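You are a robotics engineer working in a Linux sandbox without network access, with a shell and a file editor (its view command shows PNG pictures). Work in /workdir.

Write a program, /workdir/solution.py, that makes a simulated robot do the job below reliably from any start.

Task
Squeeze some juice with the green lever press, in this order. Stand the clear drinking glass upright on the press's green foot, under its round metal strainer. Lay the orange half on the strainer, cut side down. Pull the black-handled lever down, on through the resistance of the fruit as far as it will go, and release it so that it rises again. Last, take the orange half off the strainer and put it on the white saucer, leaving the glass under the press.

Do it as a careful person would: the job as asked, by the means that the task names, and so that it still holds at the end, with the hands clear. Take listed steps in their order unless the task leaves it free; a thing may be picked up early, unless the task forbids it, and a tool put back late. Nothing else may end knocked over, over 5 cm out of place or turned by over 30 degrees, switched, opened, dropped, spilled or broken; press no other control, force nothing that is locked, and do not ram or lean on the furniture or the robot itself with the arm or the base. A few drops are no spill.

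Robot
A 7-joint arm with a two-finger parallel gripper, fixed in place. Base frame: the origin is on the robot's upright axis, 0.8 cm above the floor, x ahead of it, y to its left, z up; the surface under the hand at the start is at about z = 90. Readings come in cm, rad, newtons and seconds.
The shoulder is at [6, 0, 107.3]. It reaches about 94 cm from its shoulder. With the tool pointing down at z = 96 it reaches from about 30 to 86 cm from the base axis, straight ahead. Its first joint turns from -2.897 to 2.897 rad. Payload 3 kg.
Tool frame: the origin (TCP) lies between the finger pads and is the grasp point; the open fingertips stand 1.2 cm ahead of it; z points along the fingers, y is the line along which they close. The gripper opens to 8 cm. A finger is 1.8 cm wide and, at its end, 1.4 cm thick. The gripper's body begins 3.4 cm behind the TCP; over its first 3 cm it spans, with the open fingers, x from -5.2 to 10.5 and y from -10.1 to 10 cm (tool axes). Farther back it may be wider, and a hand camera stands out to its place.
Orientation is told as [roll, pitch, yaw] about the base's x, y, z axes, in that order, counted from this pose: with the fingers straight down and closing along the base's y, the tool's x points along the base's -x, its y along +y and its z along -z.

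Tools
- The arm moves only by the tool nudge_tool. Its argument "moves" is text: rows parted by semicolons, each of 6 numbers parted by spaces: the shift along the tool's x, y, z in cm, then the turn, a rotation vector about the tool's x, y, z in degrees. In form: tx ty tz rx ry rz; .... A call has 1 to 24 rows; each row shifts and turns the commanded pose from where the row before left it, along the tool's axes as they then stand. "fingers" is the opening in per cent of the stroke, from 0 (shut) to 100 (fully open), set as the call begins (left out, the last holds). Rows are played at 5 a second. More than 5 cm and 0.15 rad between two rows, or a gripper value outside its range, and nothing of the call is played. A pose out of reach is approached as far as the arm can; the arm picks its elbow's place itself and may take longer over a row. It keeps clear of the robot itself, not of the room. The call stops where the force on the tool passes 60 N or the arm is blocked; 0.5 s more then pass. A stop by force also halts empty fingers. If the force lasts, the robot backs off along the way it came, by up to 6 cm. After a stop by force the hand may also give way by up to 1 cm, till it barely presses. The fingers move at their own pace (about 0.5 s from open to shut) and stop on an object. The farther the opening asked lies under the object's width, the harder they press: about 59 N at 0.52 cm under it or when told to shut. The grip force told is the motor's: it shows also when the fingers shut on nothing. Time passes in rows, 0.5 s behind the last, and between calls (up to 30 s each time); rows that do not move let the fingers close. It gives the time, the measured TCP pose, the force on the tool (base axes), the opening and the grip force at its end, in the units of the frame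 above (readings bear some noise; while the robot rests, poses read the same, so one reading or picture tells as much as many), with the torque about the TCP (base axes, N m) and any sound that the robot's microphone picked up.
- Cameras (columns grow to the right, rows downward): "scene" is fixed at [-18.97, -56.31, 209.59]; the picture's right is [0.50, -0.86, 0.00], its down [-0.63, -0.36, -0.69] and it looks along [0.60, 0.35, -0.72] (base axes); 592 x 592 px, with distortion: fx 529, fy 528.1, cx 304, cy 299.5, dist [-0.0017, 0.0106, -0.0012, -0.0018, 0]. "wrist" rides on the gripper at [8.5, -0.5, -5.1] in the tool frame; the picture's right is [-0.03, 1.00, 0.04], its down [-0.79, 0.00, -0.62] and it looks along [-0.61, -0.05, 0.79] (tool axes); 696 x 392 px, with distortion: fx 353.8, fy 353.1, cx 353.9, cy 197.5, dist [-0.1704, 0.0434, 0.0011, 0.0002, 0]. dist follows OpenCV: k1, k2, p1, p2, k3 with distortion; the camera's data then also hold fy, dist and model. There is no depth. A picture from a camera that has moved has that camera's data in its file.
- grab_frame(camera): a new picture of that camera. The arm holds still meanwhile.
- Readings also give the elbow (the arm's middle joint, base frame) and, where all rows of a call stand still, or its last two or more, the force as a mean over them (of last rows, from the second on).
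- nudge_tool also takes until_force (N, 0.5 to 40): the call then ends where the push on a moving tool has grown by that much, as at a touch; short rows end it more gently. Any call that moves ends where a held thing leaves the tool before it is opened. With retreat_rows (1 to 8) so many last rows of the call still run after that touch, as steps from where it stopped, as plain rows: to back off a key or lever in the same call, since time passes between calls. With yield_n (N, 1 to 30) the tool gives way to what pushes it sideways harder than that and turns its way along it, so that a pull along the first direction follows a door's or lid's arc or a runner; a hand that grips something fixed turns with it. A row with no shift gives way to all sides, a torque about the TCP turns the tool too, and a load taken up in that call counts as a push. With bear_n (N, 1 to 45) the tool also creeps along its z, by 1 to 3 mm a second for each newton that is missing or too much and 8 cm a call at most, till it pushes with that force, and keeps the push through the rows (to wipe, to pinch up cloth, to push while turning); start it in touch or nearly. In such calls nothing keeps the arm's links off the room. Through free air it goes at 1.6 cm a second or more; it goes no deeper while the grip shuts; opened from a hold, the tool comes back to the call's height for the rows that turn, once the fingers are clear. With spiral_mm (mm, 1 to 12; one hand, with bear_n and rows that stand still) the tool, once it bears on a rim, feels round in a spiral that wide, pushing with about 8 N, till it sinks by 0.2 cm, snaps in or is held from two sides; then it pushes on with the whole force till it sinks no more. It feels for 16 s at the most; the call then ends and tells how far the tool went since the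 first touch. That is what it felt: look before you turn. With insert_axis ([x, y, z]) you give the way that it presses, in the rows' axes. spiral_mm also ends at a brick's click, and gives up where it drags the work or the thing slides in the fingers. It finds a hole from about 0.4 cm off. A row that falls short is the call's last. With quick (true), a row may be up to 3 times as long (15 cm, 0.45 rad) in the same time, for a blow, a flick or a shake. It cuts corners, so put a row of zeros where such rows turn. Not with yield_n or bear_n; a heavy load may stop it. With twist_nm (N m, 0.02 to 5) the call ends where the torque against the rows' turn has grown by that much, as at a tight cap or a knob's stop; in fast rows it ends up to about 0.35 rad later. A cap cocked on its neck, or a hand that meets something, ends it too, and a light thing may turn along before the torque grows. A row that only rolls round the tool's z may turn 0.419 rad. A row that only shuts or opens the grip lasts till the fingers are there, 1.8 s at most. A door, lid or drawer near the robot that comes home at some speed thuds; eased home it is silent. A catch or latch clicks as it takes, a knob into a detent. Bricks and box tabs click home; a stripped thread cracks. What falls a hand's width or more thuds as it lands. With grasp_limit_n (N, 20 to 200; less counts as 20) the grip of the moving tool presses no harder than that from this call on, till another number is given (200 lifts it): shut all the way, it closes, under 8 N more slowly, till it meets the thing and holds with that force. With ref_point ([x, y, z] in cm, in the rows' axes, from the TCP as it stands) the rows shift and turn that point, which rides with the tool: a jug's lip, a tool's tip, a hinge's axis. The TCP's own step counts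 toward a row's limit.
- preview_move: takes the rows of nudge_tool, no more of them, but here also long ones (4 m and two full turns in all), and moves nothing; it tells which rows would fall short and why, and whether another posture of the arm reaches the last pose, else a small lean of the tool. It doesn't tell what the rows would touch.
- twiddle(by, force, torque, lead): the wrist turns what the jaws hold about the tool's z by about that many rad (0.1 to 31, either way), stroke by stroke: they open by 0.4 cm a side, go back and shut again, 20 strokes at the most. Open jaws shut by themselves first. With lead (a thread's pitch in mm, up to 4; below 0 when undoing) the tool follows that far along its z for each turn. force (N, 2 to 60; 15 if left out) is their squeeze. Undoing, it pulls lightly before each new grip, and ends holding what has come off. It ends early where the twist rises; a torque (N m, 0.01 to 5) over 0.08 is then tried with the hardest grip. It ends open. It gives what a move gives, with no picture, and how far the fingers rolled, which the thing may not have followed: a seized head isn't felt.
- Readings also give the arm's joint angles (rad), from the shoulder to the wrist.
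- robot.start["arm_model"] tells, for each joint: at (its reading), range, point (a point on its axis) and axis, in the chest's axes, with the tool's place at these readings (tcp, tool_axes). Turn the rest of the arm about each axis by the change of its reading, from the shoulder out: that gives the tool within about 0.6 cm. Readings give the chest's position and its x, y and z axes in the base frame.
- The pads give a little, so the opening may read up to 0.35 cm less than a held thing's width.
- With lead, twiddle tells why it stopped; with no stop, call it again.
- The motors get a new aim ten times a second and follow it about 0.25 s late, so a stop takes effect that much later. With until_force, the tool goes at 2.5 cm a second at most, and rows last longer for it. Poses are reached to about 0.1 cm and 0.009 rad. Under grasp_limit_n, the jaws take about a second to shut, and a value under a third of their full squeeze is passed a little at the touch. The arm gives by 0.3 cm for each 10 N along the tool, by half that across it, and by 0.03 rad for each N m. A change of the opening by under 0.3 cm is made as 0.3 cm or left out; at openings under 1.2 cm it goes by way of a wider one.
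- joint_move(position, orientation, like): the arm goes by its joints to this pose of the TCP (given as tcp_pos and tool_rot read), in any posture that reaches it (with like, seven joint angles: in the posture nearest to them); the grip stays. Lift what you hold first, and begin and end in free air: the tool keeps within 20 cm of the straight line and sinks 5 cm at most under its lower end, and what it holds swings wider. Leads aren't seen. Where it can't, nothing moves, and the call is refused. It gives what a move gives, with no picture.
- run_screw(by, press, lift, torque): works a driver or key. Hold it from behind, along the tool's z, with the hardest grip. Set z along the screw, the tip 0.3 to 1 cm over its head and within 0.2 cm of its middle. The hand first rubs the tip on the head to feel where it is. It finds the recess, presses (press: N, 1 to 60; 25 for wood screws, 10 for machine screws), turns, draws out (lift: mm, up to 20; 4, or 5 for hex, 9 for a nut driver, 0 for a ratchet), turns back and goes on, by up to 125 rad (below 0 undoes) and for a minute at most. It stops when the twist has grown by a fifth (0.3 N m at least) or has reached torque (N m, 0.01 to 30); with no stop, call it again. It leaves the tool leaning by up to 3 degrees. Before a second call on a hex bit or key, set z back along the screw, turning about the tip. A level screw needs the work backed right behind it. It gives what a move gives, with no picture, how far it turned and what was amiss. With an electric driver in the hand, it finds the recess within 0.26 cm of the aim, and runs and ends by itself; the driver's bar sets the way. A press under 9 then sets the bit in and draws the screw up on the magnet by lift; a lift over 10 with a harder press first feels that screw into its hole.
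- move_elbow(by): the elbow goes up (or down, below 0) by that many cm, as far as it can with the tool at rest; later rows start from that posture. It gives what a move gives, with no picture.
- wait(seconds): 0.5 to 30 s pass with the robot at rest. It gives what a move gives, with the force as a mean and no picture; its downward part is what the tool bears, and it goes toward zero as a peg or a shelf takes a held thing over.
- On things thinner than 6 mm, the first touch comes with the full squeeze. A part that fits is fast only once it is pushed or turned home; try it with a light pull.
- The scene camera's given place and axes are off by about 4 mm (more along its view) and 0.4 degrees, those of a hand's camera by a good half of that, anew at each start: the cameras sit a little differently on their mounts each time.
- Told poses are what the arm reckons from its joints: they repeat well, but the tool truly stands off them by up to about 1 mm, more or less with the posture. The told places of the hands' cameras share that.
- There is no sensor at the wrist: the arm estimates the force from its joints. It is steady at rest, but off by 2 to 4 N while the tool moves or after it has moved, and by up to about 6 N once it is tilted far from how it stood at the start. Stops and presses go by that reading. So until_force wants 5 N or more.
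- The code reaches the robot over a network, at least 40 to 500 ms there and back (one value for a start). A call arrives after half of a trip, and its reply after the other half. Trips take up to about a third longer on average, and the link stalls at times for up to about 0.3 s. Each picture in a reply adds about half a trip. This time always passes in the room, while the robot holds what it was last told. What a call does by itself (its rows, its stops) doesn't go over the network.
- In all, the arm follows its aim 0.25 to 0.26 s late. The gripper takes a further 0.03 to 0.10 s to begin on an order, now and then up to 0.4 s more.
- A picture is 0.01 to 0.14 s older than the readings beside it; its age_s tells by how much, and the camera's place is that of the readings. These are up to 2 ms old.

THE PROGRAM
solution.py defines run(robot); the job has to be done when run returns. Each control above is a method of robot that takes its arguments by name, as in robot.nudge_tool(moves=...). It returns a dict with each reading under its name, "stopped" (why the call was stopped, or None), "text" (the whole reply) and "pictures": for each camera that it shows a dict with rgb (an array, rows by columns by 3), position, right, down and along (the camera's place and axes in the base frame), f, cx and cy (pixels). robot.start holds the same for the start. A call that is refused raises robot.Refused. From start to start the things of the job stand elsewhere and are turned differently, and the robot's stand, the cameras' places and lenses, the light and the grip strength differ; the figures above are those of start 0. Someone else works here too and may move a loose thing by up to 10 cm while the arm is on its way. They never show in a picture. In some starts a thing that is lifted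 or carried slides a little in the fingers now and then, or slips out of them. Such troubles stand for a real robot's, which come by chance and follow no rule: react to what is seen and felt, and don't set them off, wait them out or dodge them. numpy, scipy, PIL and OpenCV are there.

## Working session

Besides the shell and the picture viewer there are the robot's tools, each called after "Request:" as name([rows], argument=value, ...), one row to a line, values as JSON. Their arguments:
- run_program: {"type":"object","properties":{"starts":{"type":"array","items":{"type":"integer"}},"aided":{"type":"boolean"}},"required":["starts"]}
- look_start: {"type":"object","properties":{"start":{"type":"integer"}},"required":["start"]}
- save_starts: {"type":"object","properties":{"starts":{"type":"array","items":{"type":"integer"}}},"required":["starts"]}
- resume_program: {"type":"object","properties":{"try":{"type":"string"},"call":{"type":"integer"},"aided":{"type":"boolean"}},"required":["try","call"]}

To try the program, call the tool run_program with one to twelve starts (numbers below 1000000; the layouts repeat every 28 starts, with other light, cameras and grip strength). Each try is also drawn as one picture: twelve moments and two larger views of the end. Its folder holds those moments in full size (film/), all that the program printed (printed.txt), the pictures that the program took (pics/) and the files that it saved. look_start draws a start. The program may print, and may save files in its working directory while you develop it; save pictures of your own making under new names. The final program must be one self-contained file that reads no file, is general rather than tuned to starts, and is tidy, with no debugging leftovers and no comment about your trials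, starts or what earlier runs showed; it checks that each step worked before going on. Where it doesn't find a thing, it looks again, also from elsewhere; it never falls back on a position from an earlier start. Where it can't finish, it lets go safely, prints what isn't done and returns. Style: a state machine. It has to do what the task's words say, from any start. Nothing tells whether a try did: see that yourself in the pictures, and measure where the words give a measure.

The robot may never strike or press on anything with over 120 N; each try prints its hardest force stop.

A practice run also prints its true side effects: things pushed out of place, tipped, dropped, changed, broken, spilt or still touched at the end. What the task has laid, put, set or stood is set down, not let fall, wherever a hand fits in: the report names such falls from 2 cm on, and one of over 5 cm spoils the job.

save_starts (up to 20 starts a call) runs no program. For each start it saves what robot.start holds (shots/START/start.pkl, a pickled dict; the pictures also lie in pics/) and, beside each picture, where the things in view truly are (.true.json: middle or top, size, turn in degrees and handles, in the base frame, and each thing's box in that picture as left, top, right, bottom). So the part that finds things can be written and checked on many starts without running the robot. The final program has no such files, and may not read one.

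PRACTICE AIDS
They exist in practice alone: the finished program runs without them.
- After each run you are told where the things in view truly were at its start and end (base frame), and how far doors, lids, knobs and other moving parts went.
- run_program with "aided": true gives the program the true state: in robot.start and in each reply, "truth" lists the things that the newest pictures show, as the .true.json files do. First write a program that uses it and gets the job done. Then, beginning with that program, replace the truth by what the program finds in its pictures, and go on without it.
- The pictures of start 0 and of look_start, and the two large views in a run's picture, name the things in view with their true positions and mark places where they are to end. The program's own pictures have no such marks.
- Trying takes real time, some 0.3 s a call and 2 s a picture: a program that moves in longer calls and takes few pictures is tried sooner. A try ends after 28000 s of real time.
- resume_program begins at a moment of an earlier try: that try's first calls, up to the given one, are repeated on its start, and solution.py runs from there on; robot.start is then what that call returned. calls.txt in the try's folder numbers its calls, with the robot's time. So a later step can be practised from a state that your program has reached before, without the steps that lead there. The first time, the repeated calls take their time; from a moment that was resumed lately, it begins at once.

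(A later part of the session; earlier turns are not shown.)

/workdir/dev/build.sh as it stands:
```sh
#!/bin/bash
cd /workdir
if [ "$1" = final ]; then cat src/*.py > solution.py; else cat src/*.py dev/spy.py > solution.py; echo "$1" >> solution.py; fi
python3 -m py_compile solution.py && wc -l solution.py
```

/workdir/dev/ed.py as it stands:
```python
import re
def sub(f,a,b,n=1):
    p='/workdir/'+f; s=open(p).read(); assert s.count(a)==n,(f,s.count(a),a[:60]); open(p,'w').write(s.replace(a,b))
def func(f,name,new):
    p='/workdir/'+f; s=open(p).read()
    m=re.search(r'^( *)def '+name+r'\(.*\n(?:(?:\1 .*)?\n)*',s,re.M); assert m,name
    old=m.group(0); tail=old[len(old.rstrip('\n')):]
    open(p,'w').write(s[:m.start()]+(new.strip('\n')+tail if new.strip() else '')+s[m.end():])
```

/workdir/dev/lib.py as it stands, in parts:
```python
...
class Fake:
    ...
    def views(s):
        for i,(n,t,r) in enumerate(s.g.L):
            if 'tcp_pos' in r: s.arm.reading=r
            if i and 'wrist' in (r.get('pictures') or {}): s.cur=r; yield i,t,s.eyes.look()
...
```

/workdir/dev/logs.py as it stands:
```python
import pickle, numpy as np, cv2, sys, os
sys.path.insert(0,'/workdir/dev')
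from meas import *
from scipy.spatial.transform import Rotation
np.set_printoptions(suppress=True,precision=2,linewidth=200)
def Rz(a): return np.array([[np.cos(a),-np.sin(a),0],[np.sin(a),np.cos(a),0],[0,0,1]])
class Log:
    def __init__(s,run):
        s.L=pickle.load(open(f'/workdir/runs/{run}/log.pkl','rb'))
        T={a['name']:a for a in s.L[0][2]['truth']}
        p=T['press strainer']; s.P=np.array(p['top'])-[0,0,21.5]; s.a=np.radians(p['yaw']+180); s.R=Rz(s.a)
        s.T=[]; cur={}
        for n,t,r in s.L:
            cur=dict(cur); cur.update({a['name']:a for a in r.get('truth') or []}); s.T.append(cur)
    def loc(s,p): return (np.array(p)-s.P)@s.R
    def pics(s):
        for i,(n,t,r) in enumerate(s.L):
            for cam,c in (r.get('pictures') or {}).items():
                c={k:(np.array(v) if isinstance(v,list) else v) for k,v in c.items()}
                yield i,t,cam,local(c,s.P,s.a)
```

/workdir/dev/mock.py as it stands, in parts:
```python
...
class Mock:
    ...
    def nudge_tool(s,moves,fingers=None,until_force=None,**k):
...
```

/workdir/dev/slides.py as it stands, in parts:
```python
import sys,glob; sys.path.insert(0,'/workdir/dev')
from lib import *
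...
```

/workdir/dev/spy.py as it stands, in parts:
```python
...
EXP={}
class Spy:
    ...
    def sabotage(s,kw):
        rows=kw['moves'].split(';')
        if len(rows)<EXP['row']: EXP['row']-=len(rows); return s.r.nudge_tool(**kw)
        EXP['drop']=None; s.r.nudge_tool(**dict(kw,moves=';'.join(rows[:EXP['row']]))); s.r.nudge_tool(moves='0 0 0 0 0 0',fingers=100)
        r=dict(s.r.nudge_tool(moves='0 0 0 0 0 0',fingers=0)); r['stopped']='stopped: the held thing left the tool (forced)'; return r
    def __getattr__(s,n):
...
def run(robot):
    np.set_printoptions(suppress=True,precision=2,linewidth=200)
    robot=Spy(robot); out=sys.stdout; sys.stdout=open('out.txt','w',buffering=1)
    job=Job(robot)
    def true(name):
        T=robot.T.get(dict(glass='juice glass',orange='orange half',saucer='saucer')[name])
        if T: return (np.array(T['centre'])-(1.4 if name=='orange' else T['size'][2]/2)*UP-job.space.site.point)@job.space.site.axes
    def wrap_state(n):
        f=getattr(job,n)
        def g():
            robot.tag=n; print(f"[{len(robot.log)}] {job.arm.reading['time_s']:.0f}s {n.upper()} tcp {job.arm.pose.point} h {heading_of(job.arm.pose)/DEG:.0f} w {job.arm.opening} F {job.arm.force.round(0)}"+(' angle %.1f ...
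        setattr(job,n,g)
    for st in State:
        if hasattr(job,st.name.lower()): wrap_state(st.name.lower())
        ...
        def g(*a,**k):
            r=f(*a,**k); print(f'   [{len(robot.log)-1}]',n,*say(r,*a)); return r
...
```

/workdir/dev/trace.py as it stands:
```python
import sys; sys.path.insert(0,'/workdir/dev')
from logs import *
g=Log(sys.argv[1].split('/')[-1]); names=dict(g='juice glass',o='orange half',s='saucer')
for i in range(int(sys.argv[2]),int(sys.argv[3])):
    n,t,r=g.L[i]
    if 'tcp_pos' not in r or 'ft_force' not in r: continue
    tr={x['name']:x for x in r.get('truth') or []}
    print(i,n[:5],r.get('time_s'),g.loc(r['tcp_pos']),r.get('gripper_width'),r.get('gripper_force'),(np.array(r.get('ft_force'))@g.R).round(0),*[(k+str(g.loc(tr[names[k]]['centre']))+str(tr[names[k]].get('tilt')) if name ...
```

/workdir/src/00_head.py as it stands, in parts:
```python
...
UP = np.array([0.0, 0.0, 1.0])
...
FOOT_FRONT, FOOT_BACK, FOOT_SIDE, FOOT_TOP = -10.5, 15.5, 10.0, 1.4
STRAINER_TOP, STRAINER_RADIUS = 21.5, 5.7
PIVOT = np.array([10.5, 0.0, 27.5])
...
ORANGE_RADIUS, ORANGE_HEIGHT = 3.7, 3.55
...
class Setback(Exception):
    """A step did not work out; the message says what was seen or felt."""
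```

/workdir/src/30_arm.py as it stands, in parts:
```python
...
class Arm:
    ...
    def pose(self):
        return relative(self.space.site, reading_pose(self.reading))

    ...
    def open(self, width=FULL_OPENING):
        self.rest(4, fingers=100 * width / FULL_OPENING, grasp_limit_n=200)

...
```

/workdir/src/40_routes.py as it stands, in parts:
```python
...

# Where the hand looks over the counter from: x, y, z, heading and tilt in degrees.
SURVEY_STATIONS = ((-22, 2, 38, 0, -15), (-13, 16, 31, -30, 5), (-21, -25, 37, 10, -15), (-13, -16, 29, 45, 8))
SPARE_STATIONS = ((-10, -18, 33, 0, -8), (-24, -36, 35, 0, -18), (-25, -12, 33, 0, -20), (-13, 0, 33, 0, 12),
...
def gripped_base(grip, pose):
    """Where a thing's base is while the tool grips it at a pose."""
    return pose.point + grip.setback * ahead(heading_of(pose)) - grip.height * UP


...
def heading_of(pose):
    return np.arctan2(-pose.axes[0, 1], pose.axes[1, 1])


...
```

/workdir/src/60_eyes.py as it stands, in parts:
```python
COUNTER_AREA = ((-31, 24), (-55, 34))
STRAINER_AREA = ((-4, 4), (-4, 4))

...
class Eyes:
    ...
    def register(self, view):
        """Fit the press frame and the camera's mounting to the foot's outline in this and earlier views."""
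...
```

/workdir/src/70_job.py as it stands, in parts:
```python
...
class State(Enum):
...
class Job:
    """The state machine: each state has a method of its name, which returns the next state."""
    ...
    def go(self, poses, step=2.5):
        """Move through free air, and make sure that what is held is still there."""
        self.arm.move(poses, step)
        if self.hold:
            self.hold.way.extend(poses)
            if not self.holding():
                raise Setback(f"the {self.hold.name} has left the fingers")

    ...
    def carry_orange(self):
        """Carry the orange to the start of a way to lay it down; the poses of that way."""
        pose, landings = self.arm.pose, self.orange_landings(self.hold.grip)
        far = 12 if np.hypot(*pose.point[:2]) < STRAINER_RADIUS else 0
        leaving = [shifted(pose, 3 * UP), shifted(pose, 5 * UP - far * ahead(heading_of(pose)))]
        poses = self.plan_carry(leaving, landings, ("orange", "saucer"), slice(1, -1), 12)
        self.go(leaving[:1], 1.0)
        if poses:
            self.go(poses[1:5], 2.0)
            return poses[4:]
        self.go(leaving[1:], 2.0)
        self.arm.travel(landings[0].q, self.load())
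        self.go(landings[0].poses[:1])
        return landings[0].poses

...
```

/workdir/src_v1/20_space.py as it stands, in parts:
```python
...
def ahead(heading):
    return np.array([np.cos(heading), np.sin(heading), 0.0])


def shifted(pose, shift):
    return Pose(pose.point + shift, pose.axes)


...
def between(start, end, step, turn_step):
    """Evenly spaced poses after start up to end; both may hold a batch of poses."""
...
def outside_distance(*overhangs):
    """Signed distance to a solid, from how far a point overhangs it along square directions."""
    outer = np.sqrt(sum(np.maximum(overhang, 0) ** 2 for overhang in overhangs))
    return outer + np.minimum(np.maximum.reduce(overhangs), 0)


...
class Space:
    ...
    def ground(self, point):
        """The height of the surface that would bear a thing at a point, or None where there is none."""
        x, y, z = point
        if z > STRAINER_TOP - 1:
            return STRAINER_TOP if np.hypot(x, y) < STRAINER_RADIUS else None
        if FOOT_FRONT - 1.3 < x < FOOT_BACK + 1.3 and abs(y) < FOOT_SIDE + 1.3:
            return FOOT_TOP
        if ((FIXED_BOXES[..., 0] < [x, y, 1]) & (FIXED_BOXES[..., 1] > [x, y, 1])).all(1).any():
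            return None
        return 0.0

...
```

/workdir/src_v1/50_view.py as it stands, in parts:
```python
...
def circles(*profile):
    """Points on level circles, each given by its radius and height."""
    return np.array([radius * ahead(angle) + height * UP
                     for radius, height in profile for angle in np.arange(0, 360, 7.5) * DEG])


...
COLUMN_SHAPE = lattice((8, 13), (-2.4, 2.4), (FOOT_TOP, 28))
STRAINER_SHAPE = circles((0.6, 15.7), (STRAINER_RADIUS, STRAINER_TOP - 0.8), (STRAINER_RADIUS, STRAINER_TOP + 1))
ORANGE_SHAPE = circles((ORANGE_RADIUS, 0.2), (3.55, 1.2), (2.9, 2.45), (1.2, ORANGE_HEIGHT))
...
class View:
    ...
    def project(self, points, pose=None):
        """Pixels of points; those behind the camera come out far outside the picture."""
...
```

```bash
cd /workdir; python3 dev/digest.py runs/018* | cut -c1-420; for r in 35 36; do n=$(grep -m1 "s SERVE_ORANGE" runs/018_start$r/out.txt | sed 's/\[\([0-9]*\)\].*/\1/'); python3 dev/trace.py 018_start$r $((n-2)) $((n+4)) o 40; done
```

```text
018_start33 TAKE_GLASS[30] glass sh 0.74 e 0.09 moved [-20.62, -24.53, 0.0]->[-17.73, -19.4, 0.0] | TAKE_GLASS[36] glass sh 0.88 e 0.1 moved [-17.73, -19.4, 0.0]->[-16.69, -17.65, 0.0] | pull F [  0. -14.  54.] angle 64.8
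018_start34 pull F [-0.  1. 58.] angle 67.1
018_start35 pull F [-3. -3. 56.] angle 66.9 | SERVE_ORANGE   STOP nudge_tool 209.3 stopped in row 3: the held thing left the tool; the commanded pose is  | SERVE_ORANGE SERVE_ORANGE: stopped in row 3: the held thing left the tool; the commanded pose is now the measured one | SURVEY[153] orange sh 0.0 e 0
018_start36 STAGE_GLASS   STOP nudge_tool 61.8 stopped in row 10: the held thing left the tool; the commanded pose is  | STAGE_GLASS STAGE_GLASS: stopped in row 10: the held thing left the tool; the commanded pose is now the measured one | pull F [  0. -17.  53.] angle 64.4 | SERVE_ORANGE   STOP nudge_tool 336.3 stopped in row 4: the held thing left the tool; the commanded pose is  | SERVE_ORANGE SOUND 336.3 thud, th
018_start37 TAKE_GLASS   STOP nudge_tool 48.3 stopped in row 8: the force on the tool changed by as much as was asked | TAKE_GLASS TAKE_GLASS: stopped in row 8: the force on the tool changed by as much as was asked; the commanded pose now li | SURVEY[58] glass sh 1.0 e 0.24 moved [-15.23, -39.63, 0.0]->[-15.04, -31.62, 0.0] | pull F [ 0. -6. 56.] angle 66.5
018_start38 pull F [ -3. -12.  55.] angle 64.6
018_start41 pull F [  5. -18.  52.] angle 64.3
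018_start42 pull F [-0. -5. 58.] angle 66.9
018_start44 TAKE_GLASS[26] glass sh 0.92 e 0.52 moved [-18.23, 0.97, 0.0]->[-22.68, -2.63, 0.0] | TAKE_GLASS[31] glass sh 1.0 e 0.05 moved [-22.68, -2.63, 0.0]->[-25.68, -5.42, 0.0] | pull F [ 2. -7. 56.] angle 66.0
018_start45 STAGE_GLASS   STOP nudge_tool 58.6 stopped in row 13: the held thing left the tool; the commanded pose is  | STAGE_GLASS STAGE_GLASS: stopped in row 13: the held thing left the tool; the commanded pose is now the measured one | pull F [-1. -3. 56.] angle 66.9
018_start46 TAKE_GLASS[32] glass sh 0.84 e 0.75 moved [-15.41, -13.06, 0.0]->[-18.48, -14.91, 0.0] | TAKE_GLASS[37] glass sh 1.0 e 0.07 moved [-18.48, -14.91, 0.0]->[-21.28, -16.56, 0.0] | pull F [ 0. -4. 56.] angle 66.9
018_start50 PULL_LEVER   STOP nudge_tool 188.2 stopped in row 3: the force on the tool passed its limit at 60 N (the  | pull F [ -4. -11.  53.] angle 66.6
127 nudge 204.2 [-0.26  0.1  23.49] 7.99 0.0 [ 1. -2.  3.] o[-0.06 -0.08 22.9 ]None 
128 nudge 207.0 [-0.26  0.1  23.5 ] 6.07 25.1 [ 1. -1.  3.] o[-0.14 -0.01 23.1 ]None 
129 nudge 209.3 [-0.26  0.08 26.53] 5.74 0.0 [ 1. -2.  2.] o[-0.17  0.27 22.9 ]None stopped in row 3: the held thing left th
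130 nudge 210.8 [-0.26  0.08 26.53] 7.96 0.1 [ 1. -2.  2.] o[-0.17  0.27 22.9 ]None 
131 nudge 213.3 [-4.74  0.1  27.53] 7.96 0.1 [ 1. -1.  3.] o[-0.17  0.27 22.9 ]None 
132 nudge 215.0 [-9.26  0.26 36.46] 7.96 0.0 [ 1. -1.  2.] o[-0.17  0.27 22.9 ]None 
164 nudge 328.4 [-0.22 -0.22 23.58] 8.0 0.0 [1. 1. 2.] o[-0.1 -0.2 22.9]None 
165 nudge 332.0 [-0.2  -0.24 23.62] 6.03 24.2 [1. 2. 3.] o[-0.1 -0.2 23.1]None 
166 nudge 334.4 [-0.18 -0.23 26.59] 6.03 24.2 [ 0.  1. -2.] o[-0.  -0.2 26.1]None 
167 nudge 336.3 [-6.84 -0.25 27.74] 5.42 0.0 [1. 2. 1.] o[-45.38 -15.51  -3.7 ]None stopped in row 4: the held thing left th
168 nudge 338.3 [-6.8  -0.23 27.72] 7.92 0.1 [2. 1. 0.] o[-25.21 142.76 -86.5 ]None 
169 nudge 340.9 [-7.36 -0.24 31.72] 7.92 0.1 [ 4.  1. -1.] o[-24.93 135.76 -87.8 ]None 
```

```bash
cd /workdir && cat > dev/t1.py <<'E'
from lib import *
f=Fake('018_start34'); ims=[]
for i,t,v in f.views():
    if len(f.eyes.foot_traces)<4: f.eyes.register(v)
    if t=='inspect' and len(ims)<2:
        im=cv2.resize(v.picture['rgb'],None,fx=3,fy=3,interpolation=cv2.INTER_CUBIC)
        for prof,c in (((5.7,22.5),(255,0,0)),((5.7,20.7),(0,0,255)),((5.3,21.5),(0,255,0))):
            for p in v.project(circles(prof)): cv2.circle(im,(int(p[0]*3+1),int(p[1]*3+1)),2,c,-1)
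        c=(v.project(np.array([[0,0,21.5]]))[0]*3).astype(int); ims.append(im[c[1]-280:c[1]+240,c[0]-340:c[0]+340])
cv2.imwrite('/workdir/v/a.png',np.hstack(ims)[...,::-1])
E
cd dev && python3 t1.py; python3 trace.py 018_start37 27 36 g 40
```

```text
27 nudge 41.1 [-22.59 -37.    23.57] 8.0 0.0 [ 2. -0.  1.] g[-15.4 -39.8   5.1]0 
29 nudge 43.9 [-17.41 -38.9   16.1 ] 8.0 0.1 [ 1. -0.  0.] g[-15.4 -39.8   5.1]0 
31 nudge 48.3 [-18.94 -38.21  11.69] 8.0 0.0 [1. 1. 2.] g[-14.9 -31.8   5.1]0 stopped in row 8: the force on the tool 
32 nudge 49.8 [-18.96 -38.22  11.7 ] 8.0 0.0 [1. 1. 2.] g[-14.9 -31.8   5.1]0 
33 nudge 52.1 [-19.42 -38.12  15.73] 8.0 0.0 [-0. -0. -0.] g[-14.9 -31.8   5.1]0 
34 nudge 54.0 [-25.57 -35.76  24.71] 8.0 0.0 [ 0.  1. -1.] g[-14.9 -31.8   5.1]0 
35 joint 55.5 [-20.29 -26.87  16.31] 8.0 0.0 [ 1. -0.  2.] g[-14.9 -31.8   5.1]0 
```

View /workdir/v/a.png

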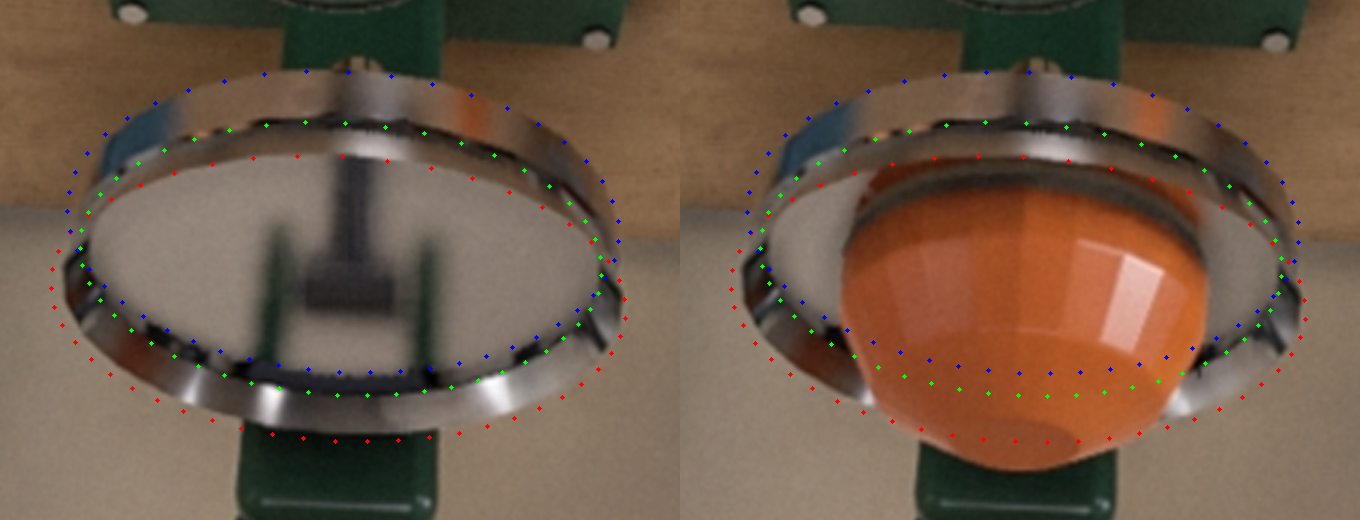

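```bash
cd /workdir && cat > /tmp/e.py <<'E'
import sys; sys.path.insert(0,'/workdir/dev')
from ed import *
sub('src/00_head.py','STRAINER_TOP, STRAINER_RADIUS = 21.5, 5.7','STRAINER_TOP, STRAINER_RADIUS, STRAINER_RIM = 21.5, 5.7, 0.9')
sub('src/50_view.py','(STRAINER_RADIUS, STRAINER_TOP + 1))','\n                         (STRAINER_RADIUS, STRAINER_TOP + STRAINER_RIM))')
sub('src/50_view.py','0.8), \n','0.8),\n')
sub('src/20_space.py','''            return STRAINER_TOP if np.hypot(x, y) < STRAINER_RADIUS else None
''','''            on_rim = np.hypot(x, y) + ORANGE_RADIUS > STRAINER_RADIUS + 0.1
            return STRAINER_TOP + 0.8 * STRAINER_RIM * on_rim if np.hypot(x, y) < STRAINER_RADIUS else None
''')
sub('src/60_eyes.py','STRAINER_AREA = ((-4, 4), (-4, 4))','STRAINER_AREA = ((-6, 4), (-6, 6))')
sub('src/70_job.py','''        far = 12 if np.hypot(*pose.point[:2]) < STRAINER_RADIUS else 0
        leaving = [shifted(pose, 3 * UP), shifted(pose, 5 * UP - far * ahead(heading_of(pose)))]
''','''        way = OFF_STRAINER if pose.point[2] > STRAINER_TOP else OFF_COUNTER
        leaving = [shifted(pose, up * UP - back * ahead(heading_of(pose))) for back, up in way]
''')
sub('src/40_routes.py','''
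# Where the hand looks''','''
# Stations of the tool after it has gripped the orange half.
OFF_COUNTER = ((0, 3), (0, 5))
OFF_STRAINER = ((0, STRAINER_RIM + 1), (11, STRAINER_RIM + 1))

# Where the hand looks''')
sub('dev/spy.py','''        EXP['drop']=None; s.r.nudge_tool(**dict(kw,moves=';'.join(rows[:EXP['row']]))); s.r.nudge_tool(moves='0 0 0 0 0 0',fingers=100)
        r=dict(s.r.nudge_tool(moves='0 0 0 0 0 0',fingers=0));''','''        EXP['drop']=None; s.r.nudge_tool(**dict(kw,moves=';'.join(rows[:EXP['row']])))
        r=dict(s.r.nudge_tool(moves='0 0 0 0 0 0',fingers=100));''')
sub('dev/spy.py','''    job=Job(robot)
''','''    job=Job(robot)
    if isinstance(EXP.get('row'),list): EXP['row']=random.Random(str(robot.start['tcp_pos'])).choice(EXP['row'])
''')
E
python3 /tmp/e.py; dev/mock2.sh 0 28 0; dev/build.sh "EXP=dict(drop='serve_orange',row=[4,5])"
```

```text
median/max time,cpu [228.88   6.16] [238.12   8.44]
median/max time,cpu [229.65   5.86] [241.06   6.69]
1471 solution.py
```

Request:
run_program(starts=[34,38,41], aided=true)

```text
start 34: the program ran to its end; ended at 312 s after 193 calls; force stops 0; side effects: none; picture: runs/019_start34/film.png
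truly, at the start (base frame, cm): juice glass middle [44.4, 8.4, 94.7], turned -24.0 degrees; foot of the orange press top [53.3, 32.7, 91.2], turned -142.0 degrees; orange half middle [23.7, 36.3, 91.2]; press strainer top [53.3, 32.7, 111.3], turned -142.0 degrees; orange press lever middle [56.2, 35.0, 131.4], turned to -0.0 degrees (shut 0.0, open 68.0); saucer middle [33.9, 22.3, 90.8], turned 32.0 degrees; carbonator clamp lever middle [79.9, 5.3, 125.0], turned to 0.0 degrees (shut 0.0, open 60.0); gas cylinder valve middle [91.0, 2.6, 121.5], turned to 0.0 degrees (shut 0.0, open 90.0); gas key middle [78.1, 12.1, 100.8], slid to -0.0 (shut 0.0, open 0.4)
truly, at the end (base frame, cm): juice glass middle [53.6, 32.0, 96.1], turned -53.0 degrees; foot of the orange press top [53.3, 32.7, 91.2], turned -142.0 degrees; orange half middle [33.8, 22.3, 91.6]; press strainer top [53.3, 32.7, 111.3], turned -142.0 degrees; orange press lever middle [56.2, 35.0, 131.4], turned to -0.0 degrees (shut 0.0, open 68.0); saucer middle [33.9, 22.3, 90.8], turned 32.0 degrees; carbonator clamp lever middle [79.9, 5.3, 125.0], turned to 0.0 degrees (shut 0.0, open 60.0); gas key middle [78.1, 12.1, 100.8], slid to -0.0 (shut 0.0, open 0.4)
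truly, parts that move: orange press lever turns from 0 (shut) to 68 (open) degrees: -0 at the start, -0 to 67 on the way, -0 at the end; carbonator clamp lever turns from 0 (shut) to 60 (open) degrees: 0 at the start, 0 to 0 on the way, 0 at the end; gas cylinder valve turns from 0 (shut) to 90 (open) degrees: 0 at the start, 0 to 0 on the way, 0 at the end; gas key slides from 0 (shut) to 4 (open) mm: -0 at the start, -0 to -0 on the way, -0 at the end; nut mill run key slides from 0 (shut) to 4 (open) mm: -0 at the start, -0 to -0 on the way, -0 at the end; nut hopper lid turns from 0 (shut) to 100 (open) degrees: -0 at the start, -0 to -0 on the way, -0 at the end; nut butter mill power switch turns from -25 (shut) to 25 (open) degrees: -25 at the start, -25 to -25 on the way, -25 at the end; top label drawer slides from 0 (shut) to 400 (open) mm: 0 at the start, 0 to 0 on the way, 0 at the end
SERVE_ORANGE: stopped: the held thing left the tool (forced)
Done: the juice is in the glass under the press, and the orange half is on the saucer.

start 38: the program ran to its end; ended at 457 s after 290 calls; force stops 0; side effects: orange half on the floor; orange half was dropped, not set down; picture: runs/019_start38/film.png
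truly, at the start (base frame, cm): juice glass middle [45.1, -12.2, 95.7], turned 49.0 degrees; foot of the orange press top [63.1, 7.7, 92.4], turned -180.0 degrees; orange half middle [41.7, 26.7, 92.4]; press strainer top [63.1, 7.7, 112.5], turned -180.0 degrees; orange press lever middle [66.8, 7.7, 132.6], turned to -0.0 degrees (shut 0.0, open 68.0); saucer middle [62.5, 24.3, 92.0], turned 62.0 degrees; carbonator clamp lever middle [67.2, -30.3, 126.1], turned to 0.0 degrees (shut 0.0, open 60.0)
truly, at the end (base frame, cm): juice glass middle [62.9, 7.2, 97.1], turned 48.0 degrees; foot of the orange press top [63.1, 7.7, 92.4], turned -180.0 degrees; press strainer top [63.1, 7.7, 112.5], turned -180.0 degrees; orange press lever middle [66.8, 7.7, 132.6], turned to -0.0 degrees (shut 0.0, open 68.0); saucer middle [62.5, 24.3, 92.0], turned 62.0 degrees; nut mill run key middle [58.7, 44.1, 106.0], slid to -0.0 (shut 0.0, open 0.4); nut hopper lid middle [71.2, 51.7, 145.5], turned to -0.0 degrees (shut 0.0, open 100.0)
truly, parts that move: orange press lever turns from 0 (shut) to 68 (open) degrees: -0 at the start, -0 to 64.2 on the way, -0 at the end; carbonator clamp lever turns from 0 (shut) to 60 (open) degrees: 0 at the start, 0 to 0 on the way, 0 at the end; nut mill run key slides from 0 (shut) to 4 (open) mm: -0 at the start, -0 to -0 on the way, -0 at the end; nut hopper lid turns from 0 (shut) to 100 (open) degrees: -0 at the start, -0 to -0 on the way, -0 at the end; gas key slides from 0 (shut) to 4 (open) mm: -0 at the start, -0 to -0 on the way, -0 at the end; top label drawer slides from 0 (shut) to 400 (open) mm: 0 at the start, 0 to 0 on the way, 0 at the end; nut butter mill power switch turns from -25 (shut) to 25 (open) degrees: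 -25 at the start, -25 to -25 on the way, -25 at the end
SERVE_ORANGE: stopped: the held thing left the tool (forced)
SURVEY: not found: orange
SURVEY: not found: orange
SURVEY: not found: orange
Not done: putting the orange half on the saucer.

start 41: the program ran to its end; ended at 467 s after 296 calls; force stops 0; side effects: orange half on the floor; orange half was dropped, not set down; picture: runs/019_start41/film.png
truly, at the start (base frame, cm): juice glass middle [24.9, -22.8, 95.2], turned -84.0 degrees; foot of the orange press top [58.0, -26.9, 92.0], turned 134.0 degrees; orange half middle [56.8, 3.2, 92.0]; press strainer top [58.0, -26.9, 112.1], turned 134.0 degrees; orange press lever middle [60.5, -29.5, 132.1], turned to -0.0 degrees (shut 0.0, open 68.0); saucer middle [73.1, -16.1, 91.5], turned 133.0 degrees; nut mill run key middle [81.2, 1.5, 105.6], slid to -0.0 (shut 0.0, open 0.4); nut hopper lid middle [95.3, -2.2, 145.1], turned to -0.0 degrees (shut 0.0, open 100.0)
truly, at the end (base frame, cm): juice glass middle [57.4, -27.2, 96.6], turned -113.0 degrees; foot of the orange press top [58.0, -26.9, 92.0], turned 134.0 degrees; press strainer top [58.0, -26.9, 112.1], turned 134.0 degrees; orange press lever middle [60.5, -29.5, 132.1], turned to -0.0 degrees (shut 0.0, open 68.0); saucer middle [73.1, -16.1, 91.5], turned 133.0 degrees; nut mill run key middle [81.2, 1.5, 105.6], slid to -0.0 (shut 0.0, open 0.4); nut hopper lid middle [95.3, -2.2, 145.1], turned to -0.0 degrees (shut 0.0, open 100.0); nut butter mill power switch middle [91.4, 12.6, 96.4], turned to -25.0 degrees (shut -25.0, open 25.0)
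truly, parts that move: orange press lever turns from 0 (shut) to 68 (open) degrees: -0 at the start, -0 to 64.9 on the way, -0 at the end; nut mill run key slides from 0 (shut) to 4 (open) mm: -0 at the start, -0 to -0 on the way, -0 at the end; nut hopper lid turns from 0 (shut) to 100 (open) degrees: -0 at the start, -0 to -0 on the way, -0 at the end; nut butter mill power switch turns from -25 (shut) to 25 (open) degrees: -25 at the start, -25 to -25 on the way, -25 at the end; carbonator clamp lever turns from 0 (shut) to 60 (open) degrees: 0 at the start, 0 to 0 on the way, 0 at the end; gas key slides from 0 (shut) to 4 (open) mm: -0 at the start, -0 to -0 on the way, -0 at the end; gas cylinder valve turns from 0 (shut) to 90 (open) degrees: 0 at the start, 0 to 0 on the way, 0 at the end; top label drawer slides from 0 (shut) to 400 (open) mm: 0 at the start, 0 to 0 on the way, 0 at the end
SERVE_ORANGE: stopped: the held thing left the tool (forced)
SURVEY: not found: orange
SURVEY: not found: orange
SURVEY: not found: orange
Not done: putting the orange half on the saucer.
```

```bash
cd /workdir; for r in 34 38 41; do n=$(grep -m1 "s SERVE_ORANGE" runs/019_start$r/out.txt | sed 's/\[\([0-9]*\)\].*/\1/'); python3 dev/trace.py 019_start$r $((n-1)) $((n+3)) o 0; done; awk '/forced/{p=1} p' runs/019_start34/out.txt | grep -v "measure_glass\|find glass\|find saucer" | cut -c1-170 | head -12; for r in runs/016*; do n=$(awk '/forced/{p=1} p&&/RECOVER/{print;exit}' $r/out.txt | sed 's/\[\([0-9]*\)\].*/\1/'); python3 dev/trace.py $r $((n-1)) $((n+1)) o 0; done
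```

```text
127 nudge 219.0 [-0.32  0.22 23.68] 6.1 23.6 [0. 3. 2.] o[-0.24  0.18 23.1 ]None 
128 nudge 220.8 [-0.36  0.18 25.56] 6.1 23.0 [ 1.  1. -1.] o[-0.24  0.18 25.  ]None 
129 nudge 222.9 [-4.    0.23 25.54] 8.0 0.1 [0. 3. 2.] o[-3.94  0.16 22.9 ]None 
130 nudge 224.3 [-4.    0.23 25.54] 8.0 0.1 [0. 3. 2.] o[-3.94  0.16 22.9 ]None 
140 nudge 226.4 [-0.15 -0.11 23.71] 5.95 26.2 [-0. -1.  1.] o[ 0.  -0.1 23. ]None 
141 nudge 228.3 [-0.16 -0.13 25.61] 5.92 25.7 [-2. -0. -0.] o[ 0.  -0.1 24.9]None 
142 nudge 230.5 [-5.66 -0.17 25.63] 8.0 0.0 [-0. -0.  1.] o[-44.1  27.4 -10.5]None 
143 nudge 231.8 [-5.66 -0.17 25.63] 8.0 0.1 [-0. -1.  1.] o[-102.6   72.   -86.8]None 
136 nudge 222.8 [-0.12  0.39 23.28] 5.95 28.3 [-0. -2.  1.] o[-0.15  0.42 23.1 ]None 
137 nudge 224.6 [-0.21  0.46 25.2 ] 5.93 28.6 [ 1. -3. -1.] o[-0.29  0.42 25.  ]None 
138 nudge 226.8 [-5.66  0.35 25.22] 8.01 0.0 [ 1. -2. -0.] o[-42.09  20.62  -5.1 ]None 
139 nudge 228.1 [-5.66  0.35 25.22] 8.01 0.0 [ 1. -2. -0.] o[-104.22  124.14  -85.9 ]None 
   STOP nudge_tool 222.9 stopped: the held thing left the tool (forced) [-1.3, 2.4, 1.7]
SERVE_ORANGE: stopped: the held thing left the tool (forced)
[130] 223s RECOVER tcp [-4.    0.31 25.45] h 0 w 8.0 F [0. 3. 2.]
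[133] 228s SURVEY tcp [-11.08   0.27  38.5 ] h 0 w 8.0 F [ 1. -0.  2.]
   [152] find orange [0, 0, 0, 0] MISSED true [-3.94  0.24 21.41]
   [158] find orange [0, 0, 0, 0, 0.8] [-4.19  0.01 22.22] err [-0.25 -0.23  0.81]
[159] 260s TAKE_ORANGE tcp [ -9.98 -17.96  33.  ] h 0 w 8.0 F [1. 1. 1.]
   [164] track orange [0.85] [-4.35 -0.01 22.22] err [-0.41 -0.25  0.81]
   [166] track orange [0.82] [-4.19  0.1  22.22] err [-0.25 -0.14  0.81]
   [168] grasp orange tilt 23 5.62 23.6 [-3.94  0.24 21.51]
[169] 278s SERVE_ORANGE tcp [-4.16  0.12 24.34] h 30 w 5.62 F [0. 3. 1.]
   [172] track saucer [0.78] [-21.78   3.73   0.  ] err [-0.09 -0.14  0.04]
65 nudge 124.2 [-10.95   9.23  25.56] 0.0 25.9 [1. 2. 1.] o[-71.   99.5 -88.6]None 
66 nudge 126.2 [-10.95   9.23  25.56] 7.98 0.0 [1. 2. 1.] o[-71.   99.5 -88.6]None 
70 nudge 123.3 [-8.28 -2.9  28.39] 0.0 28.8 [-1. -1. -0.] o[-154.44 -133.07  -87.1 ]None 
71 nudge 125.2 [-8.28 -2.9  28.39] 8.0 0.0 [-1. -1. -0.] o[-156.62 -134.31  -87.6 ]None 
145 nudge 261.7 [-6.74 16.43 16.68] 0.0 16.2 [-0. -2.  1.] o[-11.17  16.02   1.4 ]None 
146 nudge 263.6 [-6.74 16.43 16.67] 7.98 0.2 [-0. -2.  1.] o[-11.17  16.02   1.4 ]None 
165 nudge 275.2 [ 8.6  18.78 13.86] 0.0 18.1 [2. 1. 1.] o[ 7.88 22.4   2.4 ]None 
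166 nudge 277.1 [ 8.6  18.78 13.86] 8.01 0.1 [2. 1. 1.] o[ 7.88 22.4   2.4 ]None 
585 nudge 884.8 [-1.22 18.38  7.94] 0.0 0.1 [-0.  0.  1.] o[-0.13 18.14  2.3 ]None 
586 nudge 886.8 [-1.22 18.38  7.94] 8.0 0.1 [-0.  0.  1.] o[-0.13 18.14  2.3 ]None 
233 nudge 363.0 [-8.79  0.02 28.05] 0.0 0.1 [0. 1. 0.] o[-19.98   3.99   2.2 ]None 
234 nudge 364.9 [-8.79  0.02 28.05] 7.95 0.1 [ 0.  1. -0.] o[-19.98   3.99   2.2 ]None 
```

```bash
cd /workdir && cat > /tmp/e.py <<'E'
import sys; sys.path.insert(0,'/workdir/dev')
from ed import *
sub('src/20_space.py','''            on_rim = np.hypot(x, y) + ORANGE_RADIUS > STRAINER_RADIUS + 0.1
            return STRAINER_TOP + 0.8 * STRAINER_RIM * on_rim if np.hypot(x, y) < STRAINER_RADIUS else None
''','''            return STRAINER_TOP if np.hypot(x, y) < STRAINER_RADIUS else None
''')
sub('dev/spy.py','''    def true(name):
''','''    if 'edge' in EXP:
        want=random.Random(str(robot.start['tcp_pos'])).choice(EXP['edge']); go=job.go; left=[1]
        def go2(poses,step=2.5):
            if left and job.hold and job.hold.name=='glass' and len(poses)>1:
                last=job.arm.pose
                for k,pose in enumerate(poses):
                    for p in between(last,pose,0.2,1):
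                        b=gripped_base(job.hold.grip,p)
                        if outside_distance(abs(b[0]-2.5)-13,abs(b[1])-10)<want:
                            left.clear(); go(poses[:k]+[p],step); job.arm.open(); raise Setback(f'forced drop {want} from the edge')
                    last=pose
            go(poses,step)
        job.go=go2
    if EXP.get('until'): setattr(job,EXP['until'],lambda:State.GIVEN_UP)
    def true(name):
''')
E
python3 /tmp/e.py; dev/build.sh "EXP=dict(edge=[0.6,1.5,2.3],until='take_orange')"
```

```text
1484 solution.py
```

Request:
run_program(starts=[34,38,41,42], aided=true)

```text
start 34: the program ran to its end; ended at 148 s after 98 calls; force stops 0; side effects: orange press lever was not taken as far as it goes; picture: runs/020_start34/film.png
truly, at the start (base frame, cm): juice glass middle [44.4, 8.4, 94.7], turned -24.0 degrees; foot of the orange press top [53.3, 32.7, 91.2], turned -142.0 degrees; orange half middle [23.7, 36.3, 91.2]; press strainer top [53.3, 32.7, 111.3], turned -142.0 degrees; orange press lever middle [56.2, 35.0, 131.4], turned to -0.0 degrees (shut 0.0, open 68.0); saucer middle [33.9, 22.3, 90.8], turned 32.0 degrees; carbonator clamp lever middle [79.9, 5.3, 125.0], turned to 0.0 degrees (shut 0.0, open 60.0); gas cylinder valve middle [91.0, 2.6, 121.5], turned to 0.0 degrees (shut 0.0, open 90.0); gas key middle [78.1, 12.1, 100.8], slid to -0.0 (shut 0.0, open 0.4)
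truly, at the end (base frame, cm): juice glass middle [53.6, 32.0, 96.1], turned 0.0 degrees; foot of the orange press top [53.3, 32.7, 91.2], turned -142.0 degrees; orange half middle [23.7, 36.3, 91.2]; press strainer top [53.3, 32.7, 111.3], turned -142.0 degrees; orange press lever middle [56.2, 35.0, 131.4], turned to -0.0 degrees (shut 0.0, open 68.0); saucer middle [33.9, 22.3, 90.8], turned 32.0 degrees; carbonator clamp lever middle [79.9, 5.3, 125.0], turned to 0.0 degrees (shut 0.0, open 60.0); gas key middle [78.1, 12.1, 100.8], slid to -0.0 (shut 0.0, open 0.4)
truly, parts that move: orange press lever turns from 0 (shut) to 68 (open) degrees: -0 at the start, -0 to -0 on the way, -0 at the end; carbonator clamp lever turns from 0 (shut) to 60 (open) degrees: 0 at the start, 0 to 0 on the way, 0 at the end; gas cylinder valve turns from 0 (shut) to 90 (open) degrees: 0 at the start, 0 to 0 on the way, 0 at the end; gas key slides from 0 (shut) to 4 (open) mm: -0 at the start, -0 to -0 on the way, -0 at the end; nut mill run key slides from 0 (shut) to 4 (open) mm: -0 at the start, -0 to -0 on the way, -0 at the end; nut hopper lid turns from 0 (shut) to 100 (open) degrees: -0 at the start, -0 to -0 on the way, -0 at the end; nut butter mill power switch turns from -25 (shut) to 25 (open) degrees: -25 at the start, -25 to -25 on the way, -25 at the end; top label drawer slides from 0 (shut) to 400 (open) mm: 0 at the start, 0 to 0 on the way, 0 at the end
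STAGE_GLASS: forced drop 0.6 from the edge
Not done: laying the orange half on the strainer; squeezing it with the lever; putting the orange half on the saucer.

start 38: the program ran to its end; ended at 317 s after 209 calls; force stops 0; side effects: juice glass tipped; juice glass was dropped, not set down; orange press lever was not taken as far as it goes; picture: runs/020_start38/film.png
truly, at the start (base frame, cm): juice glass middle [45.1, -12.2, 95.7], turned 49.0 degrees; foot of the orange press top [63.1, 7.7, 92.4], turned -180.0 degrees; orange half middle [41.7, 26.7, 92.4]; press strainer top [63.1, 7.7, 112.5], turned -180.0 degrees; orange press lever middle [66.8, 7.7, 132.6], turned to -0.0 degrees (shut 0.0, open 68.0); saucer middle [62.5, 24.3, 92.0], turned 62.0 degrees; carbonator clamp lever middle [67.2, -30.3, 126.1], turned to 0.0 degrees (shut 0.0, open 60.0)
truly, at the end (base frame, cm): juice glass middle [61.6, -9.8, 94.0], turned 4.0 degrees; foot of the orange press top [63.1, 7.7, 92.4], turned -180.0 degrees; orange half middle [41.7, 26.7, 92.4]; press strainer top [63.1, 7.7, 112.5], turned -180.0 degrees; orange press lever middle [66.8, 7.7, 132.6], turned to -0.0 degrees (shut 0.0, open 68.0); saucer middle [62.5, 24.3, 92.0], turned 62.0 degrees; nut mill run key middle [58.7, 44.1, 106.0], slid to -0.0 (shut 0.0, open 0.4); nut hopper lid middle [71.2, 51.7, 145.5], turned to -0.0 degrees (shut 0.0, open 100.0)
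truly, parts that move: orange press lever turns from 0 (shut) to 68 (open) degrees: -0 at the start, -0 to -0 on the way, -0 at the end; carbonator clamp lever turns from 0 (shut) to 60 (open) degrees: 0 at the start, 0 to 0 on the way, 0 at the end; nut mill run key slides from 0 (shut) to 4 (open) mm: -0 at the start, -0 to -0 on the way, -0 at the end; nut hopper lid turns from 0 (shut) to 100 (open) degrees: -0 at the start, -0 to -0 on the way, -0 at the end; gas key slides from 0 (shut) to 4 (open) mm: -0 at the start, -0 to -0 on the way, -0 at the end; top label drawer slides from 0 (shut) to 400 (open) mm: 0 at the start, 0 to 0 on the way, 0 at the end; nut butter mill power switch turns from -25 (shut) to 25 (open) degrees: -25 at the start, -25 to -25 on the way, -25 at the end
STAGE_GLASS: forced drop 1.5 from the edge
SURVEY: not found: glass
SURVEY: not found: glass
SURVEY: not found: glass
Not done: standing the glass under the strainer; laying the orange half on the strainer; squeezing it with the lever; putting the orange half on the saucer.

start 41: the program ran to its end; ended at 296 s after 195 calls; force stops 0; side effects: juice glass tipped; juice glass was dropped, not set down; orange press lever was not taken as far as it goes; juice glass was let fall 5 cm into its place; picture: runs/020_start41/film.png
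truly, at the start (base frame, cm): juice glass middle [24.9, -22.8, 95.2], turned -84.0 degrees; foot of the orange press top [58.0, -26.9, 92.0], turned 134.0 degrees; orange half middle [56.8, 3.2, 92.0]; press strainer top [58.0, -26.9, 112.1], turned 134.0 degrees; orange press lever middle [60.5, -29.5, 132.1], turned to -0.0 degrees (shut 0.0, open 68.0); saucer middle [73.1, -16.1, 91.5], turned 133.0 degrees; nut mill run key middle [81.2, 1.5, 105.6], slid to -0.0 (shut 0.0, open 0.4); nut hopper lid middle [95.3, -2.2, 145.1], turned to -0.0 degrees (shut 0.0, open 100.0)
truly, at the end (base frame, cm): juice glass middle [39.9, -35.4, 93.6], turned -44.0 degrees; foot of the orange press top [58.0, -26.9, 92.0], turned 134.0 degrees; orange half middle [56.8, 3.2, 92.0]; press strainer top [58.0, -26.9, 112.1], turned 134.0 degrees; orange press lever middle [60.5, -29.5, 132.1], turned to -0.0 degrees (shut 0.0, open 68.0); saucer middle [73.1, -16.1, 91.5], turned 133.0 degrees; nut mill run key middle [81.2, 1.5, 105.6], slid to -0.0 (shut 0.0, open 0.4); nut hopper lid middle [95.3, -2.2, 145.1], turned to -0.0 degrees (shut 0.0, open 100.0); nut butter mill power switch middle [91.4, 12.6, 96.4], turned to -25.0 degrees (shut -25.0, open 25.0)
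truly, parts that move: orange press lever turns from 0 (shut) to 68 (open) degrees: -0 at the start, -0 to -0 on the way, -0 at the end; nut mill run key slides from 0 (shut) to 4 (open) mm: -0 at the start, -0 to -0 on the way, -0 at the end; nut hopper lid turns from 0 (shut) to 100 (open) degrees: -0 at the start, -0 to -0 on the way, -0 at the end; nut butter mill power switch turns from -25 (shut) to 25 (open) degrees: -25 at the start, -25 to -25 on the way, -25 at the end; carbonator clamp lever turns from 0 (shut) to 60 (open) degrees: 0 at the start, 0 to 0 on the way, 0 at the end; gas key slides from 0 (shut) to 4 (open) mm: -0 at the start, -0 to -0 on the way, -0 at the end; gas cylinder valve turns from 0 (shut) to 90 (open) degrees: 0 at the start, 0 to 0 on the way, 0 at the end; top label drawer slides from 0 (shut) to 400 (open) mm: 0 at the start, 0 to 0 on the way, 0 at the end
STAGE_GLASS: forced drop 1.5 from the edge
SURVEY: not found: glass
SURVEY: not found: glass
SURVEY: not found: glass
Not done: standing the glass under the strainer; laying the orange half on the strainer; squeezing it with the lever; putting the orange half on the saucer.

start 42: the program ran to its end; ended at 324 s after 190 calls; force stops 0; side effects: juice glass tipped; orange press lever was not taken as far as it goes; picture: runs/020_start42/film.png
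truly, at the start (base frame, cm): juice glass middle [50.9, 22.9, 95.0], turned 22.0 degrees; foot of the orange press top [41.7, 44.3, 91.5], turned -140.0 degrees; orange half middle [11.8, 44.9, 91.5]; press strainer top [41.7, 44.3, 111.6], turned -140.0 degrees; orange press lever middle [44.4, 46.6, 131.6], turned to -0.0 degrees (shut 0.0, open 68.0); saucer middle [25.5, 58.6, 91.0], turned 61.0 degrees; carbonator clamp lever middle [68.9, 17.6, 125.2], turned to 0.0 degrees (shut 0.0, open 60.0); table water bottle middle [61.1, -11.3, 100.1], turned -35.0 degrees; gas cylinder valve middle [80.2, 15.2, 121.7], turned to 0.0 degrees (shut 0.0, open 90.0); farm milk bottle middle [73.1, -19.3, 98.6], turned -50.0 degrees; gas key middle [67.0, 24.4, 101.1], slid to -0.0 (shut 0.0, open 0.4)
truly, at the end (base frame, cm): juice glass middle [53.7, 30.1, 93.3], turned 40.0 degrees; foot of the orange press top [41.7, 44.3, 91.5], turned -140.0 degrees; orange half middle [11.8, 44.9, 91.5]; press strainer top [41.7, 44.3, 111.6], turned -140.0 degrees; orange press lever middle [44.4, 46.6, 131.6], turned to -0.0 degrees (shut 0.0, open 68.0); saucer middle [25.5, 58.6, 91.0], turned 61.0 degrees; nut mill run key middle [15.0, 69.6, 105.1], slid to -0.0 (shut 0.0, open 0.4); nut hopper lid middle [19.9, 83.4, 144.6], turned to -0.0 degrees (shut 0.0, open 100.0); nut butter mill power switch middle [4.8, 80.6, 95.9], turned to -25.0 degrees (shut -25.0, open 25.0)
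truly, parts that move: orange press lever turns from 0 (shut) to 68 (open) degrees: -0 at the start, -0 to -0 on the way, -0 at the end; carbonator clamp lever turns from 0 (shut) to 60 (open) degrees: 0 at the start, 0 to 0 on the way, 0 at the end; gas cylinder valve turns from 0 (shut) to 90 (open) degrees: 0 at the start, 0 to 0 on the way, 0 at the end; gas key slides from 0 (shut) to 4 (open) mm: -0 at the start, -0 to -0 on the way, -0 at the end; nut mill run key slides from 0 (shut) to 4 (open) mm: -0 at the start, -0 to -0 on the way, -0 at the end; nut hopper lid turns from 0 (shut) to 100 (open) degrees: -0 at the start, -0 to -0 on the way, -0 at the end; nut butter mill power switch turns from -25 (shut) to 25 (open) degrees: -25 at the start, -25 to -25 on the way, -25 at the end; top label drawer slides from 0 (shut) to 400 (open) mm: 0 at the start, 0 to 0 on the way, 0 at the end
STAGE_GLASS: forced drop 1.5 from the edge
SURVEY: not found: glass
SURVEY: not found: glass
SURVEY: not found: glass
Not done: standing the glass under the strainer; laying the orange half on the strainer; squeezing it with the lever; putting the orange half on the saucer.
```

```bash
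cd /workdir && cat > dev/t1.py <<'E'
from lib import *
rows=[]
for run in ('020_start38','020_start41','020_start42'):
    f=Fake(run); ims=[]; seen=False
    for i,t,v in f.views():
        if len(f.eyes.foot_traces)<4: f.eyes.register(v)
        seen|=t=='take_glass'
        if not seen or t!='survey': continue
        T=f.g.T[i]['juice glass']; b=(np.array(T['centre'])-f.sp.site.point)@f.sp.site.axes; p=v.project(b[None])[0].astype(int)
        if 0<p[0]<696 and 0<p[1]<392 and len(ims)<5:
            im=cv2.copyMakeBorder(v.picture['rgb'],100,100,100,100,0)[p[1]:p[1]+200,p[0]:p[0]+200]; ims.append(cv2.resize(im,(280,280)))
    print(run,b,T)
    rows.append(np.hstack(ims))
cv2.imwrite('/workdir/v/a.png',np.vstack(rows)[...,::-1])
E
cd dev && python3 t1.py
```

```text
020_start38 [ -1.63 -17.47   2.83] {'name': 'juice glass', 'centre': [61.6, -9.8, 94.0], 'size': [6.8, 6.5, 9.5], 'yaw': 4.0, 'tilt': 87, 'foot_top_z': [89.1, 98.9]}
020_start41 [ -6.43 -19.08   3.37] {'name': 'juice glass', 'centre': [39.9, -35.4, 93.6], 'size': [7.0, 6.6, 9.3], 'yaw': -44.0, 'tilt': 87, 'foot_top_z': [88.7, 98.6]}
020_start42 [  0.03 -18.48   3.3 ] {'name': 'juice glass', 'centre': [53.7, 30.1, 93.3], 'size': [7.4, 7.1, 9.8], 'yaw': 40.0, 'tilt': 87, 'foot_top_z': [88.0, 98.6]}
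```

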